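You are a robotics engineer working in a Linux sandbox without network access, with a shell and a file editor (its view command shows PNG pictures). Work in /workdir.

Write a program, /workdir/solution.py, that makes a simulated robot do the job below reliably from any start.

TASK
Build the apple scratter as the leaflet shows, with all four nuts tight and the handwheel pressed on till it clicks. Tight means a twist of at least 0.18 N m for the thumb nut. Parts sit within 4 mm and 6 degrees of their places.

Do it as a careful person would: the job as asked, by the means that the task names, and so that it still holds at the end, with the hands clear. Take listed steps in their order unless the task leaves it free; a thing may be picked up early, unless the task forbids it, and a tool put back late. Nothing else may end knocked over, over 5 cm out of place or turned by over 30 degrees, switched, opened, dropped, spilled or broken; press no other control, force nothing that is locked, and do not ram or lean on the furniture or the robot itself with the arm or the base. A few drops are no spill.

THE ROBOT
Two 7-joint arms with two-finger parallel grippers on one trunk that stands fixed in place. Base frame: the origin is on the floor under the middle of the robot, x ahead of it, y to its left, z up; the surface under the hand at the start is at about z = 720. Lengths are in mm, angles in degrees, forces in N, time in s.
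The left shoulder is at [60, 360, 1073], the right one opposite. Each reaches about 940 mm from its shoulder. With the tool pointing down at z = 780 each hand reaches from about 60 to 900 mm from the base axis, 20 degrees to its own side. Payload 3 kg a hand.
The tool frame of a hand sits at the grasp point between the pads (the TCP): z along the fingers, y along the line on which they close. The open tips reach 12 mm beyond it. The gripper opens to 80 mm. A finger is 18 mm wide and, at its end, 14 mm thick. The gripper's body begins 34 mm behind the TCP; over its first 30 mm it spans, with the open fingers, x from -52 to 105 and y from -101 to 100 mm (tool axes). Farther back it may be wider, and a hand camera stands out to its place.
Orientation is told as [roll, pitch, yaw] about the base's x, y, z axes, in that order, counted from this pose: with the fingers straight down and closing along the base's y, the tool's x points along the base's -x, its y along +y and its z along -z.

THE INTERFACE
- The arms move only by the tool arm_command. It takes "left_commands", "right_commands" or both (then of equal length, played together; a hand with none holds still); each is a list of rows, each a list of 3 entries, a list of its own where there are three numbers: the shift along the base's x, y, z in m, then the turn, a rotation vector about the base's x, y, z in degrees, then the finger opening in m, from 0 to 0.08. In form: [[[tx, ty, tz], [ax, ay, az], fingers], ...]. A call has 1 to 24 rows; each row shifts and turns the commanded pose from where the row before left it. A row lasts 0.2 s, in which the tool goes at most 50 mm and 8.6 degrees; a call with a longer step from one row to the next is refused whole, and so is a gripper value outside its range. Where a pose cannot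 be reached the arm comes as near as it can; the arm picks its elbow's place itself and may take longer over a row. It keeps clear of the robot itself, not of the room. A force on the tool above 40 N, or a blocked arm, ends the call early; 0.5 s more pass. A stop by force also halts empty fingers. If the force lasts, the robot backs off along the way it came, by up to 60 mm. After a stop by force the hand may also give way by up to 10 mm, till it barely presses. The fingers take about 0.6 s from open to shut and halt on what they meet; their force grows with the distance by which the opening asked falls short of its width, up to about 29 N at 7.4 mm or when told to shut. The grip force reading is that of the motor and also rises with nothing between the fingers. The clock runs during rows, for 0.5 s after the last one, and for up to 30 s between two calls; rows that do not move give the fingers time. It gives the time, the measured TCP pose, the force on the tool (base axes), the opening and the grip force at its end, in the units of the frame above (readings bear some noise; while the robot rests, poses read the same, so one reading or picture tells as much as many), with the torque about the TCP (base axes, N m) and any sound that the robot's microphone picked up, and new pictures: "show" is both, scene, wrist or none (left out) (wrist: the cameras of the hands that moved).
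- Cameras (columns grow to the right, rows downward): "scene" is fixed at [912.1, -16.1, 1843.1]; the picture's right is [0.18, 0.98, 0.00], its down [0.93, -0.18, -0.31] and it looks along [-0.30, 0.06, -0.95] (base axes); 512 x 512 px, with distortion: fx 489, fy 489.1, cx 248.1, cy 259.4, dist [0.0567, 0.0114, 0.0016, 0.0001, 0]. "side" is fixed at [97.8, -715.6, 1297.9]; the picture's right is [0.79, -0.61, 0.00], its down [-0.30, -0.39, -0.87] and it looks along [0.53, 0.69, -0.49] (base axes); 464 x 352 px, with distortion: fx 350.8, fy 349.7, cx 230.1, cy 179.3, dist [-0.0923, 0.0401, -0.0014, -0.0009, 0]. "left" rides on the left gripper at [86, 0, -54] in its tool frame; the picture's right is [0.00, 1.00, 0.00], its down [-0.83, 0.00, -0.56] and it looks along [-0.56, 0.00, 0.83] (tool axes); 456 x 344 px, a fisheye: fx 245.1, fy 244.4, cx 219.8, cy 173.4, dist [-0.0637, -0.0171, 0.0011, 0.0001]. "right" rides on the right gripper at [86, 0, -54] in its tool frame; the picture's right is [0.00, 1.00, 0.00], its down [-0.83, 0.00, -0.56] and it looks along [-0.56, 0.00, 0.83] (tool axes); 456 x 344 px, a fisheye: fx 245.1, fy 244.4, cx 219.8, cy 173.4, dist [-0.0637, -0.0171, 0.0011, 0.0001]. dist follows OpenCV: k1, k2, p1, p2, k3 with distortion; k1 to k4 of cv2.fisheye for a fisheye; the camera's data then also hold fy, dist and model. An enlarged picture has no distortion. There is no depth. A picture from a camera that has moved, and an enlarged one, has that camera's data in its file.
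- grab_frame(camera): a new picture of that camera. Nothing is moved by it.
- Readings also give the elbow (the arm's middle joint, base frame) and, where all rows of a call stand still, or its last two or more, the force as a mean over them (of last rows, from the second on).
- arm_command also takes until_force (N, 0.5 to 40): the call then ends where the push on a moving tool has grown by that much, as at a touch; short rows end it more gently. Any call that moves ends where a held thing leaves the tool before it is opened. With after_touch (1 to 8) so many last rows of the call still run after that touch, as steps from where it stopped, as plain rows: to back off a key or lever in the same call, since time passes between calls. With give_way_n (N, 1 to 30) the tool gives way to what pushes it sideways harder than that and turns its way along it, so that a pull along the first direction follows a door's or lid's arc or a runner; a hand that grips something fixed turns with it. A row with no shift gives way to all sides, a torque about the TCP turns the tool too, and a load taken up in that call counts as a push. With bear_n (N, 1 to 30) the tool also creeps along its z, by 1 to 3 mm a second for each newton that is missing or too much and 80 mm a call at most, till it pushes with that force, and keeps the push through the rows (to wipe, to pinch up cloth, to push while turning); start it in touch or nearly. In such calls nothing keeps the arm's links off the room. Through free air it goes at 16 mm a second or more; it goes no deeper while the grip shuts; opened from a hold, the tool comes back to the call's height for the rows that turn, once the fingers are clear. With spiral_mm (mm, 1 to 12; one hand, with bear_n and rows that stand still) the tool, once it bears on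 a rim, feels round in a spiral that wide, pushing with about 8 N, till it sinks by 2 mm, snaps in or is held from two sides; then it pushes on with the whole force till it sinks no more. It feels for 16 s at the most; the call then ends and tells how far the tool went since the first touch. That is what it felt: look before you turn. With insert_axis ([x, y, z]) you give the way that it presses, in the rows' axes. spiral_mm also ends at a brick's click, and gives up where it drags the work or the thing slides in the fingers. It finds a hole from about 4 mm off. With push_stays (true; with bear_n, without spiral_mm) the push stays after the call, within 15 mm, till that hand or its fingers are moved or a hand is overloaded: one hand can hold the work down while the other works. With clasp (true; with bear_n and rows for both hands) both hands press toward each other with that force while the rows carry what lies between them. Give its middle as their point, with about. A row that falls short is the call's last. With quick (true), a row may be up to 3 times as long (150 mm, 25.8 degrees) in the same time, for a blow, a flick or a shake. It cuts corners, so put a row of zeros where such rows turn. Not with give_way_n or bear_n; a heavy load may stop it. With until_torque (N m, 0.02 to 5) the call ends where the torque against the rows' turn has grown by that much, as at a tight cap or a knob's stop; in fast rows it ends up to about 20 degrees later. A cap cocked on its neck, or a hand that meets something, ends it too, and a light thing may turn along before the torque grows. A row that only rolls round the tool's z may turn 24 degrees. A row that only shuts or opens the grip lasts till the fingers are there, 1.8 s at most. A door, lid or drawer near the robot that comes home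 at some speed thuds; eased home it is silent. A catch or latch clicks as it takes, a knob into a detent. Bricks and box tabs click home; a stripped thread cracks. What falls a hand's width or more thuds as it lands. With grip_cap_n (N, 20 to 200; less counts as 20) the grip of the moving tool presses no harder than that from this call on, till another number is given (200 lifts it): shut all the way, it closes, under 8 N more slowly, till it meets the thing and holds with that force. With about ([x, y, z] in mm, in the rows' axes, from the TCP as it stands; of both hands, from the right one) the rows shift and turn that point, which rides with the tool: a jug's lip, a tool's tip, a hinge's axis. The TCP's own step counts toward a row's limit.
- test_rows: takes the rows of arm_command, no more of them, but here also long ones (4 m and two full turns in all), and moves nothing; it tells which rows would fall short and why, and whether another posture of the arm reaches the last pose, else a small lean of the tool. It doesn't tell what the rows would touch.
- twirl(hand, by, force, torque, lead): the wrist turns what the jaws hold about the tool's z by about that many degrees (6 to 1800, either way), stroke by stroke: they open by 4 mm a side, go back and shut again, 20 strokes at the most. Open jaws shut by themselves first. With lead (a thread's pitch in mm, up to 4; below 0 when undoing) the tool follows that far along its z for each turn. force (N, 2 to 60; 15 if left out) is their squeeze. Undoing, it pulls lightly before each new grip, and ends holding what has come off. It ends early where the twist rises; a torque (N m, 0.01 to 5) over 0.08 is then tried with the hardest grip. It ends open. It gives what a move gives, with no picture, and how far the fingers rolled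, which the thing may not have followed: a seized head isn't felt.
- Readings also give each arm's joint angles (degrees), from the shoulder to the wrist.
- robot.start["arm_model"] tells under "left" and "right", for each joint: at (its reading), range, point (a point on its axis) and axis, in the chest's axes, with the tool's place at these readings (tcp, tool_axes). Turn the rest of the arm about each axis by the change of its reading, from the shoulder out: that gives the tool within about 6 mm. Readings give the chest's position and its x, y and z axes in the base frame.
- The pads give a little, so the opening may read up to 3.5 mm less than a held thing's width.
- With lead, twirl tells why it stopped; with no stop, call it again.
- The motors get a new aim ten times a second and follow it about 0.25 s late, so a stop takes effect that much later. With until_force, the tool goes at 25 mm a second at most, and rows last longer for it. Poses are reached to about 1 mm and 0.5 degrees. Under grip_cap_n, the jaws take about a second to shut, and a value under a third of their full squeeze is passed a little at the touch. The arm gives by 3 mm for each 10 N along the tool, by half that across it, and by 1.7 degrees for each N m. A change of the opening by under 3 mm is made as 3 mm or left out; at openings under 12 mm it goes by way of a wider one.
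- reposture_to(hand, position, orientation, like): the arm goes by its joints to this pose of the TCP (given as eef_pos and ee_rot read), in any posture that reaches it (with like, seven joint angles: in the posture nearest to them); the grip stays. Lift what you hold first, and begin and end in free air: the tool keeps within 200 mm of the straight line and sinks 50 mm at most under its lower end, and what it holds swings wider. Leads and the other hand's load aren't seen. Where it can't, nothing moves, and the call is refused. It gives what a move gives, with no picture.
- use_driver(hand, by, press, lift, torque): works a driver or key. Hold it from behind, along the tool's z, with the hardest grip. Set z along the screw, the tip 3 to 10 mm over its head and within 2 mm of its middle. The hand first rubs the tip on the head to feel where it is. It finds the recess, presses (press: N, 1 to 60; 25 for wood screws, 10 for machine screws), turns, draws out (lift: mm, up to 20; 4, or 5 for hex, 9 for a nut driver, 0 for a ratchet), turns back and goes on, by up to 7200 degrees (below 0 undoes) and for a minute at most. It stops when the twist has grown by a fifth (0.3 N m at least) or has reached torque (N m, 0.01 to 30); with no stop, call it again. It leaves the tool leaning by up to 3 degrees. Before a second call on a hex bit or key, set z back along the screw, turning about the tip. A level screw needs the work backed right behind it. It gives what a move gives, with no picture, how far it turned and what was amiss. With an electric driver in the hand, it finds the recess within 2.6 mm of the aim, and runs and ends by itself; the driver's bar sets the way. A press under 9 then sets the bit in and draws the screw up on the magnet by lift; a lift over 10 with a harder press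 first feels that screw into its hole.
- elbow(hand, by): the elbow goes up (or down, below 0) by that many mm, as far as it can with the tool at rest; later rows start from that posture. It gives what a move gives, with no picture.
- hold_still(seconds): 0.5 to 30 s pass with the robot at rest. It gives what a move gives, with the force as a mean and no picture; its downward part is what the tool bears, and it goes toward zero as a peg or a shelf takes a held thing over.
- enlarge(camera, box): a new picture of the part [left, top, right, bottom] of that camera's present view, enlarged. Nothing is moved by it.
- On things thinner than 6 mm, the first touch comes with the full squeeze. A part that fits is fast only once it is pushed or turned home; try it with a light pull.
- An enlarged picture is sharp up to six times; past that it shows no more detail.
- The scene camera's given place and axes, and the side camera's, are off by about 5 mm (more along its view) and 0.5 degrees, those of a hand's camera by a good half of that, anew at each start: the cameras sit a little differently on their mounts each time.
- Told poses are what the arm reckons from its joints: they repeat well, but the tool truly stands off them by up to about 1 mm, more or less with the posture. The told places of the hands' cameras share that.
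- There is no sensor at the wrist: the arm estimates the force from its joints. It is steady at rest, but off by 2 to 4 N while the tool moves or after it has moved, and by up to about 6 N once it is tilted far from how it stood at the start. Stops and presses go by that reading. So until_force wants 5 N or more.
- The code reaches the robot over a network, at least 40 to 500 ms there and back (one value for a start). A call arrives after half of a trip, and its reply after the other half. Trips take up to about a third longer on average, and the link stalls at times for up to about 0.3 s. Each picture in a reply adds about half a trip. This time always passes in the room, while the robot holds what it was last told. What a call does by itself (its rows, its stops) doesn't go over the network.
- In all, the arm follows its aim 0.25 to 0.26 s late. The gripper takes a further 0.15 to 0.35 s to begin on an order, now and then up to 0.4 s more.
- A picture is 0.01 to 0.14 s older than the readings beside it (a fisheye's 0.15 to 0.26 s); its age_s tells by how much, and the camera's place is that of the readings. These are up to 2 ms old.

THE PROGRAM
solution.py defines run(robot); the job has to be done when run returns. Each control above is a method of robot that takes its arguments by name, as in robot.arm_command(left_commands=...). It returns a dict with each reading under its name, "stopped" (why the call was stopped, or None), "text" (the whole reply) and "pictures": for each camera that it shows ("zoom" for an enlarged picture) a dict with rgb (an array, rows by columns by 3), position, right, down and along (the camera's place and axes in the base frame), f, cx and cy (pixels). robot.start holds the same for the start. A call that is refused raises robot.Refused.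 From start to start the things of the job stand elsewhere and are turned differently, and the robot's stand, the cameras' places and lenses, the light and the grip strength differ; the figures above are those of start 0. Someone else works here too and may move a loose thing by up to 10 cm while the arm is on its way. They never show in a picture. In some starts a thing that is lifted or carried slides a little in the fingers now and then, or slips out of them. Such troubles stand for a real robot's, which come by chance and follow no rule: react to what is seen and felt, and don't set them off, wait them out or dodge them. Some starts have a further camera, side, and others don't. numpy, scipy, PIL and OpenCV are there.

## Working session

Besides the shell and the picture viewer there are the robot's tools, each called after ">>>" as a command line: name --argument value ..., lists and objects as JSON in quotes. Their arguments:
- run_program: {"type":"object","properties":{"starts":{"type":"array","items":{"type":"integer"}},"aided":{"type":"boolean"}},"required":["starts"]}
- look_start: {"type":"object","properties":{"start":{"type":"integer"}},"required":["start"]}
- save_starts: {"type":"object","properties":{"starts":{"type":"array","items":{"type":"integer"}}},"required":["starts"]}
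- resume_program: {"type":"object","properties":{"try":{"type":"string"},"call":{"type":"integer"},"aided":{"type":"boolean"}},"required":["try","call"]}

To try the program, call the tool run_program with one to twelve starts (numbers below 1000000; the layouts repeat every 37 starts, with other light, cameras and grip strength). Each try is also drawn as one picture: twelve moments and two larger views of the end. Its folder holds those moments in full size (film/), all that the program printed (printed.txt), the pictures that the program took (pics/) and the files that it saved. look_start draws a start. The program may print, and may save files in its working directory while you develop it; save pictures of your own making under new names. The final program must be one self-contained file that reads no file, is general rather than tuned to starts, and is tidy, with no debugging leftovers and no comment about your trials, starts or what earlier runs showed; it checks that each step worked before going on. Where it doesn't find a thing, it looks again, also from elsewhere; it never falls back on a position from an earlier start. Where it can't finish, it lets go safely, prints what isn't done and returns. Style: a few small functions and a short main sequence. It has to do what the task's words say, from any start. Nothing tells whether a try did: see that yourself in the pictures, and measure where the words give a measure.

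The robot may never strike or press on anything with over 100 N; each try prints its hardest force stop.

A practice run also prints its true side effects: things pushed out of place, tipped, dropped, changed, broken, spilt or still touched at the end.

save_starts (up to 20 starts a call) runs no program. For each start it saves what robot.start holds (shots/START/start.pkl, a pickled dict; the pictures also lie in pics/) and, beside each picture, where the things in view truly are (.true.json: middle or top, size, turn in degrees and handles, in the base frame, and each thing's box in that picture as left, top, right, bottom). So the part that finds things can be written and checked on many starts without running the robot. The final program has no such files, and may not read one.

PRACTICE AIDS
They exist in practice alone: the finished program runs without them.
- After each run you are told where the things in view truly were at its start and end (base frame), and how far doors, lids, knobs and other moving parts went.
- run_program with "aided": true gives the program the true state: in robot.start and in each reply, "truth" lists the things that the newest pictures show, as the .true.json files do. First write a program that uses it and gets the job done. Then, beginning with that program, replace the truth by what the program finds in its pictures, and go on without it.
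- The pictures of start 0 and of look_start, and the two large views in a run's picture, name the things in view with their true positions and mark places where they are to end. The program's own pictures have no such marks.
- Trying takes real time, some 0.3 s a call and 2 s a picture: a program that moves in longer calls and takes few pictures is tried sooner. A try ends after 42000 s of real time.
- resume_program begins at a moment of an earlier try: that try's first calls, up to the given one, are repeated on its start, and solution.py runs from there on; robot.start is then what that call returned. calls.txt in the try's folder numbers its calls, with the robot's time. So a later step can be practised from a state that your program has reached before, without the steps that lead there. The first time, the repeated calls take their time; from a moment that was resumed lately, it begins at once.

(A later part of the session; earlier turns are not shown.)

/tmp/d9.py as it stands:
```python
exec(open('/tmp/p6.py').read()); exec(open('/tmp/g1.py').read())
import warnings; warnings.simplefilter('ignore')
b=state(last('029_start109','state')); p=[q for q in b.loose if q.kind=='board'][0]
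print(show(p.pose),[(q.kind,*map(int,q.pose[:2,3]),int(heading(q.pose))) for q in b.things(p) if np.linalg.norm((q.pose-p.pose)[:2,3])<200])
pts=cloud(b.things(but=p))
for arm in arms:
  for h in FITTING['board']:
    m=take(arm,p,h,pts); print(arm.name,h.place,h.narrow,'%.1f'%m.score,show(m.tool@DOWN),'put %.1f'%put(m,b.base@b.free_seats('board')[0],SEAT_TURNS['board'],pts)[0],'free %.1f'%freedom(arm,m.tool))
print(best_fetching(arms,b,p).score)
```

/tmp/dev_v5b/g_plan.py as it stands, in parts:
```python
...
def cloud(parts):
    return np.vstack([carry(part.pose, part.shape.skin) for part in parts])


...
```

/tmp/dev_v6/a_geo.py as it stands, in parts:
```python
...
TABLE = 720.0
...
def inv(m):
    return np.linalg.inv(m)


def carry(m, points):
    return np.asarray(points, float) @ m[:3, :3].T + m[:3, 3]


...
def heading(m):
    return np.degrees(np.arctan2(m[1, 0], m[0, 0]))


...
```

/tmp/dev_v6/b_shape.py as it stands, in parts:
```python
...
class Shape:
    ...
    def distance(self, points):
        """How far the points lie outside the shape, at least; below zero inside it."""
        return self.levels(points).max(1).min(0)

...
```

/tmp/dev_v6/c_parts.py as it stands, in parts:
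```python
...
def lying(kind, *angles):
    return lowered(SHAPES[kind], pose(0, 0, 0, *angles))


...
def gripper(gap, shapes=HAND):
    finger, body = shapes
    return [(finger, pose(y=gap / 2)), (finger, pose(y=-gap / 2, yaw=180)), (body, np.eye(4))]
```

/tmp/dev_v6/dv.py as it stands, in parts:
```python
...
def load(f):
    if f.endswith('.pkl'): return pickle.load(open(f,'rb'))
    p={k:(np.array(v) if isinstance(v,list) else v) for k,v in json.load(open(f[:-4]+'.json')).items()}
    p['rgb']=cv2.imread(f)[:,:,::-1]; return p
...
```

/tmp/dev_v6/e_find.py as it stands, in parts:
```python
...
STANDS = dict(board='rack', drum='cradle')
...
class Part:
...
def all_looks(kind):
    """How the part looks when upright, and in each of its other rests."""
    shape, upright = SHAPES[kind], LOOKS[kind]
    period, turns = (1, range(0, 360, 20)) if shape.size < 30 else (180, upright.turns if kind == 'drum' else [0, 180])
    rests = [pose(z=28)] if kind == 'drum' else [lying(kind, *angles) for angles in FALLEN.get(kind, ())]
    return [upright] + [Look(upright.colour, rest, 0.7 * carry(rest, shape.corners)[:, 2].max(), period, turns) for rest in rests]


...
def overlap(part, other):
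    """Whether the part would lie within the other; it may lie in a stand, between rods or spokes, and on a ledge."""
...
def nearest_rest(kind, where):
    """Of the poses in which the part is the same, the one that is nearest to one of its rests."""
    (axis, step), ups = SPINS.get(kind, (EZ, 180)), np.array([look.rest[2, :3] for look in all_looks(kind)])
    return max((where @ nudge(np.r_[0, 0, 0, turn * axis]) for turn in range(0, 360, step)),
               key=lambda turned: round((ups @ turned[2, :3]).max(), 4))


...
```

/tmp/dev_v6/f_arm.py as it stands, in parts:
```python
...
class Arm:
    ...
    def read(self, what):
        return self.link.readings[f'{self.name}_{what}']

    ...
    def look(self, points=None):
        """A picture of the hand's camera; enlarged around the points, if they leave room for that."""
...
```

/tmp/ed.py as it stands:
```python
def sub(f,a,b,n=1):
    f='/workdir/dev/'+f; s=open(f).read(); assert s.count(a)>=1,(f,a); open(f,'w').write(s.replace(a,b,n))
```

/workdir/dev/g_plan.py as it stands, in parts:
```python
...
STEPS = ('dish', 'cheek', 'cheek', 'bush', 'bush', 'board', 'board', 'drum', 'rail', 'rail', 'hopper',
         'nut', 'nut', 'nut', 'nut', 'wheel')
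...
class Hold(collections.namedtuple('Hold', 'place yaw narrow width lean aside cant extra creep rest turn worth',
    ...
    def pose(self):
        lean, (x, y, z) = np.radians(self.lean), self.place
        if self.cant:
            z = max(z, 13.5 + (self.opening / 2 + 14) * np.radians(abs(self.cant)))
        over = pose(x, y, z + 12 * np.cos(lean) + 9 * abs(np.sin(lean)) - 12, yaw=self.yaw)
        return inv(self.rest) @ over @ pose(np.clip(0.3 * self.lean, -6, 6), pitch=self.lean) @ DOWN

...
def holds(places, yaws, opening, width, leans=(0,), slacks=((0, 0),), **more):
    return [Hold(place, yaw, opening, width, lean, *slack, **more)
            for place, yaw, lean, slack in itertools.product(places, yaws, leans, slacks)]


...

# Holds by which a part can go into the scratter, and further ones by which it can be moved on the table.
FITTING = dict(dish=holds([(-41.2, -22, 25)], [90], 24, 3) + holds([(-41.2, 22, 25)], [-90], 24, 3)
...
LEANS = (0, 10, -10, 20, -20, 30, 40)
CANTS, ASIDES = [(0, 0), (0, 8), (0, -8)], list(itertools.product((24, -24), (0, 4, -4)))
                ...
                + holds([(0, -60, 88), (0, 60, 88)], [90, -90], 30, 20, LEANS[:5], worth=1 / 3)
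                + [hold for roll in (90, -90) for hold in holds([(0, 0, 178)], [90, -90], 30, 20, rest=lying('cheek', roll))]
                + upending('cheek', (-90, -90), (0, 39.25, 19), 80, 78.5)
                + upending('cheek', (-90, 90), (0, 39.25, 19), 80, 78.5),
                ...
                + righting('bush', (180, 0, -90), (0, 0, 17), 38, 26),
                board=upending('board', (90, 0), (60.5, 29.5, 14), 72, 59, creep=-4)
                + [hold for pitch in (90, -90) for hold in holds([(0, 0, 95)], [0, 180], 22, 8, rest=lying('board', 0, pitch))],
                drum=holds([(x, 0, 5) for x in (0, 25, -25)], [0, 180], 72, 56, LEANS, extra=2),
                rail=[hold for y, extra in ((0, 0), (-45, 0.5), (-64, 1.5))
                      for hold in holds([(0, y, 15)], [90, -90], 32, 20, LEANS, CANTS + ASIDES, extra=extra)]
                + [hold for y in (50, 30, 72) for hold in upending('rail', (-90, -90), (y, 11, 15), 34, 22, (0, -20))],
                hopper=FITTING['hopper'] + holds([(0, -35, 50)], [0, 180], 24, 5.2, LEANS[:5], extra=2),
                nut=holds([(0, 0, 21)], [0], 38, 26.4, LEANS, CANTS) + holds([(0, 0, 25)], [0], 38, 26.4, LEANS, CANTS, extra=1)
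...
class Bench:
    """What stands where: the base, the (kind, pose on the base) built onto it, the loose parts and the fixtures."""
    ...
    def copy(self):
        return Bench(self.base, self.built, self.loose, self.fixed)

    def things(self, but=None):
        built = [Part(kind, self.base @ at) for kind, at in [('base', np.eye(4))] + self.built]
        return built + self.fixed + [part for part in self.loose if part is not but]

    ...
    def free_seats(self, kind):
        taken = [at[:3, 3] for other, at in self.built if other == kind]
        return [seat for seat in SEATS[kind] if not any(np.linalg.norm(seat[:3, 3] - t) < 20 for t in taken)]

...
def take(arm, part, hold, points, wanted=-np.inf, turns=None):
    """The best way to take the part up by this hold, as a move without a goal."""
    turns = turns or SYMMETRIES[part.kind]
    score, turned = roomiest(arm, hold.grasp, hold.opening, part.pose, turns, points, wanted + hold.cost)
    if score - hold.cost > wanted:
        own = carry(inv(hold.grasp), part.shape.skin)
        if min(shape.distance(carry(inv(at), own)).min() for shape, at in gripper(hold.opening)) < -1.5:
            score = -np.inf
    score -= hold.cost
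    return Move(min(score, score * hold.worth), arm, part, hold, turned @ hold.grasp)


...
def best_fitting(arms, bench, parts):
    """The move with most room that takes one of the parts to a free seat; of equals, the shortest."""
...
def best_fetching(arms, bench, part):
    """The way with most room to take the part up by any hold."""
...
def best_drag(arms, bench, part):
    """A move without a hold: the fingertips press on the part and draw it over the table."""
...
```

```bash
cd /workdir && cat > /tmp/e4.py <<'EOF'
exec(open('/tmp/ed.py').read())
sub('g_plan.py','''creep=-4)
''','''creep=-4)
                + holds([(x, 0, 77) for x in (0, 35, -35)], [0], 26, 8, LEANS, CANTS + [(0, 16), (0, -16)], worth=1 / 3)
''')
EOF
python3 /tmp/e4.py; python3 /tmp/d9.py | tail -1; (python3 /tmp/p6.py $(seq 0 2 36) > /tmp/pa.txt 2>&1 &  python3 /tmp/p6.py $(seq 1 2 35) > /tmp/pb.txt 2>&1 & ) ; cat > /tmp/mc.py <<'EOF'
exec(open('/tmp/p6.py').read())
import warnings; warnings.simplefilter('ignore')
def free(b,p):
    own=cloud([p])
    for o in b.things():
        if np.linalg.norm((o.pose-p.pose)[:2,3])<o.shape.size+p.shape.size+150:
            if o.shape.distance(carry(inv(o.pose),own)).min()<0.5 or p.shape.distance(carry(inv(p.pose),cloud([o]))).min()<0.5: return False
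            if o.kind in('hopper','dish') and overlap(p,o): return False
    return True
def sample(seed):
    rng=np.random.default_rng(seed); lay=int(rng.integers(37)); M=[m for m in pickle.load(open(f'/tmp/moves{lay}.pkl','rb')) if m[3]]
    arm,kind,where,hold,tool,goal,seat,base,built,loose,fixed=M[rng.integers(len(M))]
    b=Bench(base,built,[Part(*p) for p in loose],[Part(*p) for p in fixed]); mover=rng.random()<0.3
    s=rng.random(); looks=all_looks(kind); look=looks[0] if mover or rng.random()<.6 else looks[rng.integers(len(looks))]
    if mover and kind in STANDS: return sample(seed+100000)
    rest=look.rest if look is not looks[0] else pose(z=28) if kind=='drum' else np.eye(4)
    for k in range(400):
        a=rng.uniform(0,6.28)
        xy=where[:2,3]+(rng.uniform(60,90)*np.array([np.cos(a),np.sin(a)]) if mover else s*(goal-where)[:2,3]+rng.normal(0,25+k/3,2))
        p=Part(kind,nearest_rest(kind,pose(*xy,TABLE,yaw=heading(where)+rng.normal(0,8 if mover else 45))@rest))
        if xy[0]>300 and abs(xy[1])<620 and free(b,p): break
    else: return sample(seed+100000)
    b.loose.append(p); return lay,mover,b,p
def later_of(b,p):
    b=b.copy()
    while STEPS[len(b.built)]!=p.kind or sum(q.kind==p.kind for q in b.loose)>1:
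        k=STEPS[len(b.built)]; b.loose.remove([q for q in b.loose if q.kind==k and q is not p][0]); b.built.append((k,b.free_seats(k)[0]))
    return b
def scores(b,p):
    out=[]; L=later_of(b,p)
    for f in (lambda:best_fitting(arms,L,[p]),lambda:best_fetching(arms,b,p),lambda:best_fetching(arms,L,p),lambda:best_drag(arms,b,p),lambda:best_drag(arms,L,p)):
        out.append(f().score)
        if out[-1]>0: break
    return out
if sys.argv[0].endswith('mc.py'):
  for seed in eval(sys.argv[1]):
    lay,mover,b,p=sample(seed); t=time.time(); sc=scores(b,p)
    print(seed,lay,'M' if mover else 'D',len(b.built),p.kind,'(%.0f %.0f %.0f|%.0f %.0f %.0f)'%(*p.pose[:3,3],*Rotation.from_matrix(p.pose[:3,:3]).as_euler('xyz',degrees=True)),'best %.1f'%max(sc),np.round(sc,0),'%.0fs'%(time.time()-t),flush=True)
EOF
sleep 560; cat /tmp/pa.txt /tmp/pb.txt | wc -l
```

```text
3.4855431863698216
32
```

```bash
cd /workdir && while pgrep -f p6.py >/dev/null; do sleep 5; done; cat /tmp/pa.txt /tmp/pb.txt | sort -n | grep "TROUBLE\|FIT\|DRAG\|@[1-9]" | cut -c1-250; export OMP_NUM_THREADS=1 OPENBLAS_NUM_THREADS=1; (python3 /tmp/mc.py "range(0,1200,2)" > /tmp/ma.txt 2>&1 &  python3 /tmp/mc.py "range(1,1200,2)" > /tmp/mb.txt 2>&1 & ); sleep 400; cat /tmp/ma.txt /tmp/mb.txt | wc -l
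```

```text
12  n n @0[DRAG wheel(923,-351)r 3.6 by [-53. -53.] tool (882.4 -329.1 744.4 | 0.00 15.00 165.00)] w 32s/9
13  n n @0[DRAG wheel(896,-132)r 5.4 by [ -78. -134.] tool (864.6 -166.1 744.4 | 0.00 15.00 -165.00)] 45s/11
14  n n b @0[nut(812,18)r 3.2 l40] @0[DRAG wheel(942,-252)r 3.3 by [-100. -173.] tool (904.1 -289.0 745.4 | 0.00 42.00 -135.00)] 37s/8
26  r n @0[nut(914,249)l 4.4 l-26 o24 c3] @0[nut(834,-25)r 1.3 l-15 c8] @11[DRAG wheel(941,-370)r 3.9 by [-110.    0.] tool (895.3 -395.6 745.4 | 0.00 42.00 -135.00)] 117s/9
32  b r @2[nut(644,42)l 4.1 l-20 c-8] 87s/17
Still running in the background as job /tmp/bash_jobs.1000/45bb0f67be85 (pid 10344).
```

```bash
cd /workdir && sleep 500; cat /tmp/ma.txt /tmp/mb.txt | wc -l; cat /tmp/ma.txt /tmp/mb.txt | awk '{for(i=1;i<=NF;i++) if($i=="best" && $(i+1)<0) print}' | sort -k5,5 | cut -c1-150
```

```text
935
109 20 D 6 board (653 129 720|0 0 -8) best -13.2 [-22. -13. -13. -inf -inf] 3s
538 4 D 6 board (641 158 720|0 0 15) best -0.6 [-25.  -1.  -1. -inf -inf] 3s
385 34 D 2 cheek (516 78 730|-85 90 0) best -24.0 [-375.  -24.  -24.  -inf  -inf] 1s
386 12 D 1 cheek (855 -44 730|172 90 0) best -24.0 [-375.  -24.  -24.  -inf  -inf] 1s
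602 7 D 2 cheek (599 115 720|0 0 92) best -8.1 [ -8.  -8.  -8. -inf -inf] 3s
866 29 D 2 cheek (622 174 730|-61 -90 0) best -9.2 [-375.   -9.   -9.  -inf  -inf] 1s
101 11 D 14 nut (526 104 720|0 0 51) best -1.2 [-15.  -1.  -1.  -1.  -1.] 41s
14 5 D 12 nut (581 3 733|-118 -90 0) best -1.4 [-58. -10. -10.  -1.  -1.] 31s
152 25 M 0 nut (942 185 720|0 0 95) best -7.7 [-63. -16. -16. -14.  -8.] 3s
196 9 D 13 nut (694 139 728|0 -67 110) best -2.5 [-31. -13. -13.  -2.  -2.] 17s
197 34 D 14 nut (598 -135 720|0 0 54) best -1.5 [-13.  -1.  -1.  -3.  -3.] 39s
391 6 D 0 nut (526 59 728|0 -67 154) best -0.6 [-31. -13. -12.  -1.  -1.] 33s
438 34 D 13 nut (617 60 728|0 -67 -39) best -2.1 [-31. -13. -13.  -2.  -2.] 30s
441 21 D 0 nut (556 -2 728|0 -67 178) best -2.5 [-87. -13. -13. -29.  -2.] 29s
459 13 D 13 nut (609 9 720|0 0 -148) best -0.6 [-14.  -1.  -1.  -2.  -2.] 55s
701 2 D 14 nut (484 -91 728|-0 -67 -68) best -0.2 [-31. -12. -12.  -0.  -0.] 31s
886 31 M 12 nut (574 -107 720|0 0 -51) best -2.5 [-14.  -8.  -8.  -2.  -2.] 55s
148 3 D 8 rail (604 -146 815|90 -0 -143) best -22.2 [-22. -inf -inf -inf -inf] 1s
248 19 D 9 rail (335 -36 815|90 0 66) best -17.6 [-18. -inf -inf -inf -inf] 1s
341 34 D 8 rail (625 -146 815|90 0 -63) best -20.7 [-21. -inf -inf -inf -inf] 1s
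344 6 D 9 rail (714 74 720|0 0 87) best -0.5 [ -8.  -1.  -1. -inf -inf] 12s
567 11 D 9 rail (641 -91 815|90 0 -157) best -13.0 [-13. -inf -inf -inf -inf] 2s
647 1 D 9 rail (520 108 815|90 0 -28) best -19.1 [-19. -inf -inf -inf -inf] 1s
738 22 D 9 rail (530 69 815|90 0 -43) best -24.7 [-25. -inf -inf -inf -inf] 1s
852 7 D 9 rail (602 132 815|90 0 126) best -19.0 [-19. -inf -inf -inf -inf] 1s
901 23 D 9 rail (534 -51 815|90 0 -28) best -12.1 [-12. -inf -inf -inf -inf] 1s
903 29 D 0 rail (518 -287 815|90 0 -170) best -14.4 [-14. -inf -inf -inf -inf] 1s
```

```bash
cd /workdir && pkill -f mc.py; cat > /tmp/e5.py <<'EOF'
exec(open('/tmp/ed.py').read())
sub('g_plan.py',"""                + [hold for roll in (90, -90) for hold in holds([(0, 0, 178)], [90, -90], 30, 20, rest=lying('cheek', roll))]
""","""                + on_end('cheek', (90, 0), 178, 90, 20)
""")
sub('g_plan.py',"""                + [hold for pitch in (90, -90) for hold in holds([(0, 0, 95)], [0, 180], 22, 8, rest=lying('board', 0, pitch))],
""","""                + on_end('board', (0, 90), 95, 0, 8),
""")
sub('g_plan.py',"""(y, 11, 15), 34, 22, (0, -20))],""","""(y, 11, 15), 34, 22, (0, -20))]
                + on_end('rail', (90, 0), 178, 90, 20),""")
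sub('g_plan.py','''# Holds by which a part can go''','''def on_end(kind, angles, height, yaw, width):
    """Holds from above on a long part that stands on either of its ends."""
    return [hold for sign in (1, -1) for hold in holds([(0, 0, height)], [yaw, yaw + 180], width + 14, width,
                                                       rest=lying(kind, *np.multiply(sign, angles)))]


# Holds by which a part can go''')
EOF
python3 /tmp/e5.py; python3 /tmp/mc.py "[148,248,341,567]" | cut -c1-120; grep -A8 "^\[1[0-3][0-9] .*STAGE rail" runs/029_start108/log.txt | cut -c1-220 | head -12; sed -n '130,138p' runs/029_start108/calls.txt | cut -c1-200
```

```text
148 3 D 8 rail (604 -146 815|90 -0 -143) best 10.6 [-22.  11.] 0s
248 19 D 9 rail (335 -36 815|90 0 66) best 7.7 [-18.   8.] 0s
341 34 D 8 rail (625 -146 815|90 0 -63) best 10.9 [-21.  11.] 0s
567 11 D 9 rail (641 -91 815|90 0 -157) best 10.5 [-13.  10.] 0s
[125 256s] STAGE rail right score 9.4 from (635.9 -199.9 720.0 | -0.0 0.0 89.5) tool (641.7 -224.0 737.4 | -0.0 20.0 -0.5) open 80 l20 o-24 c0 t0 to (380.0 -500.0 720.0 | 0.0 0.0 -135.0)
[130 268s]    #14 sight [ 0.61  0.03  0.18 -0.   -0.    0.17] m=0.90/0.40
[137 286s] TROUBLE in pick the fingers missed the rail
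[163 333s]    #15 survey [-0.51 -0.12  0.18  0.   -0.    0.1 ] m=0.68/4.68
[163 333s] GUESSES rail 0.88(635,-213,0,90) 0.83(635,-216,0,0) 0.75(608,-213,0,90) 0.74(662,-213,0,90) 0.72(659,-213,0,0) 0.72(608,-216,0,0) 0.65(581,-213,0,90)
[176 360s] BEST rail (636.5 -214.0 720.2 | -0.0 0.0 89.2) m=0.83/1.84
[176 360s] FOUND [] built 0 base (578.4 -32.6 720.2 | 0.0 0.0 -88.0) hopper(610,-383,-1) cheek(587,164,88) dish(722,395,68) board(550,210,0) board(550,250,0) drum(742,175,-91) rail(566,-237,91) wheel(769,-430,-102) bush(
[176 360s] STAGE nut right score 4.2 from (806.8 -40.2 720.0 | -0.0 -0.0 0.0) tool (794.8 -61.0 738.0 | 4.0 -0.0 -30.0) open 80 l0 o-24 c-4 t0 to (340.1 100.1 720.0 | 0.0 0.0 0.0)
[182 380s]    #16 sight [ 0.66  0.89  0.05 -0.   -0.    0.  ] m=0.85/0.51
130 268.1 s enlarge
131 268.3 s test_rows
132 271.0 s arm_command
133 273.2 s arm_command
134 275.4 s arm_command
135 277.9 s arm_command
136 283.9 s arm_command
137 285.7 s arm_command
138 288.5 s arm_command
```

```bash
cd /workdir && cat > /tmp/e6.py <<'EOF'
exec(open('/tmp/ed.py').read())
sub('g_plan.py','''        if min(shape.distance(carry(inv(at), own)).min() for shape, at in gripper(hold.opening)) < -1.5:
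''','''        between = hold.aside and (np.abs(carry(inv(turned @ hold.grasp), points)) < (14, 40, 14)).all(1).any()
        if between or min(shape.distance(carry(inv(at), own)).min() for shape, at in gripper(hold.opening)) < -1.5:
''')
EOF
python3 /tmp/e6.py; python3 /tmp/p6.py 34 6 | cut -c1-200; ./build.sh dev/xlog.py; rm -rf /tmp/dev_v7; cp -r dev /tmp/dev_v7
```

```text
34  n n r @0[nut(806,-40)r 4.6 o-24 c-4] 33s/4
6  n r c n b @0[rail(791,-59)r 4.9 l-20 o24 c4] 80s/18
```

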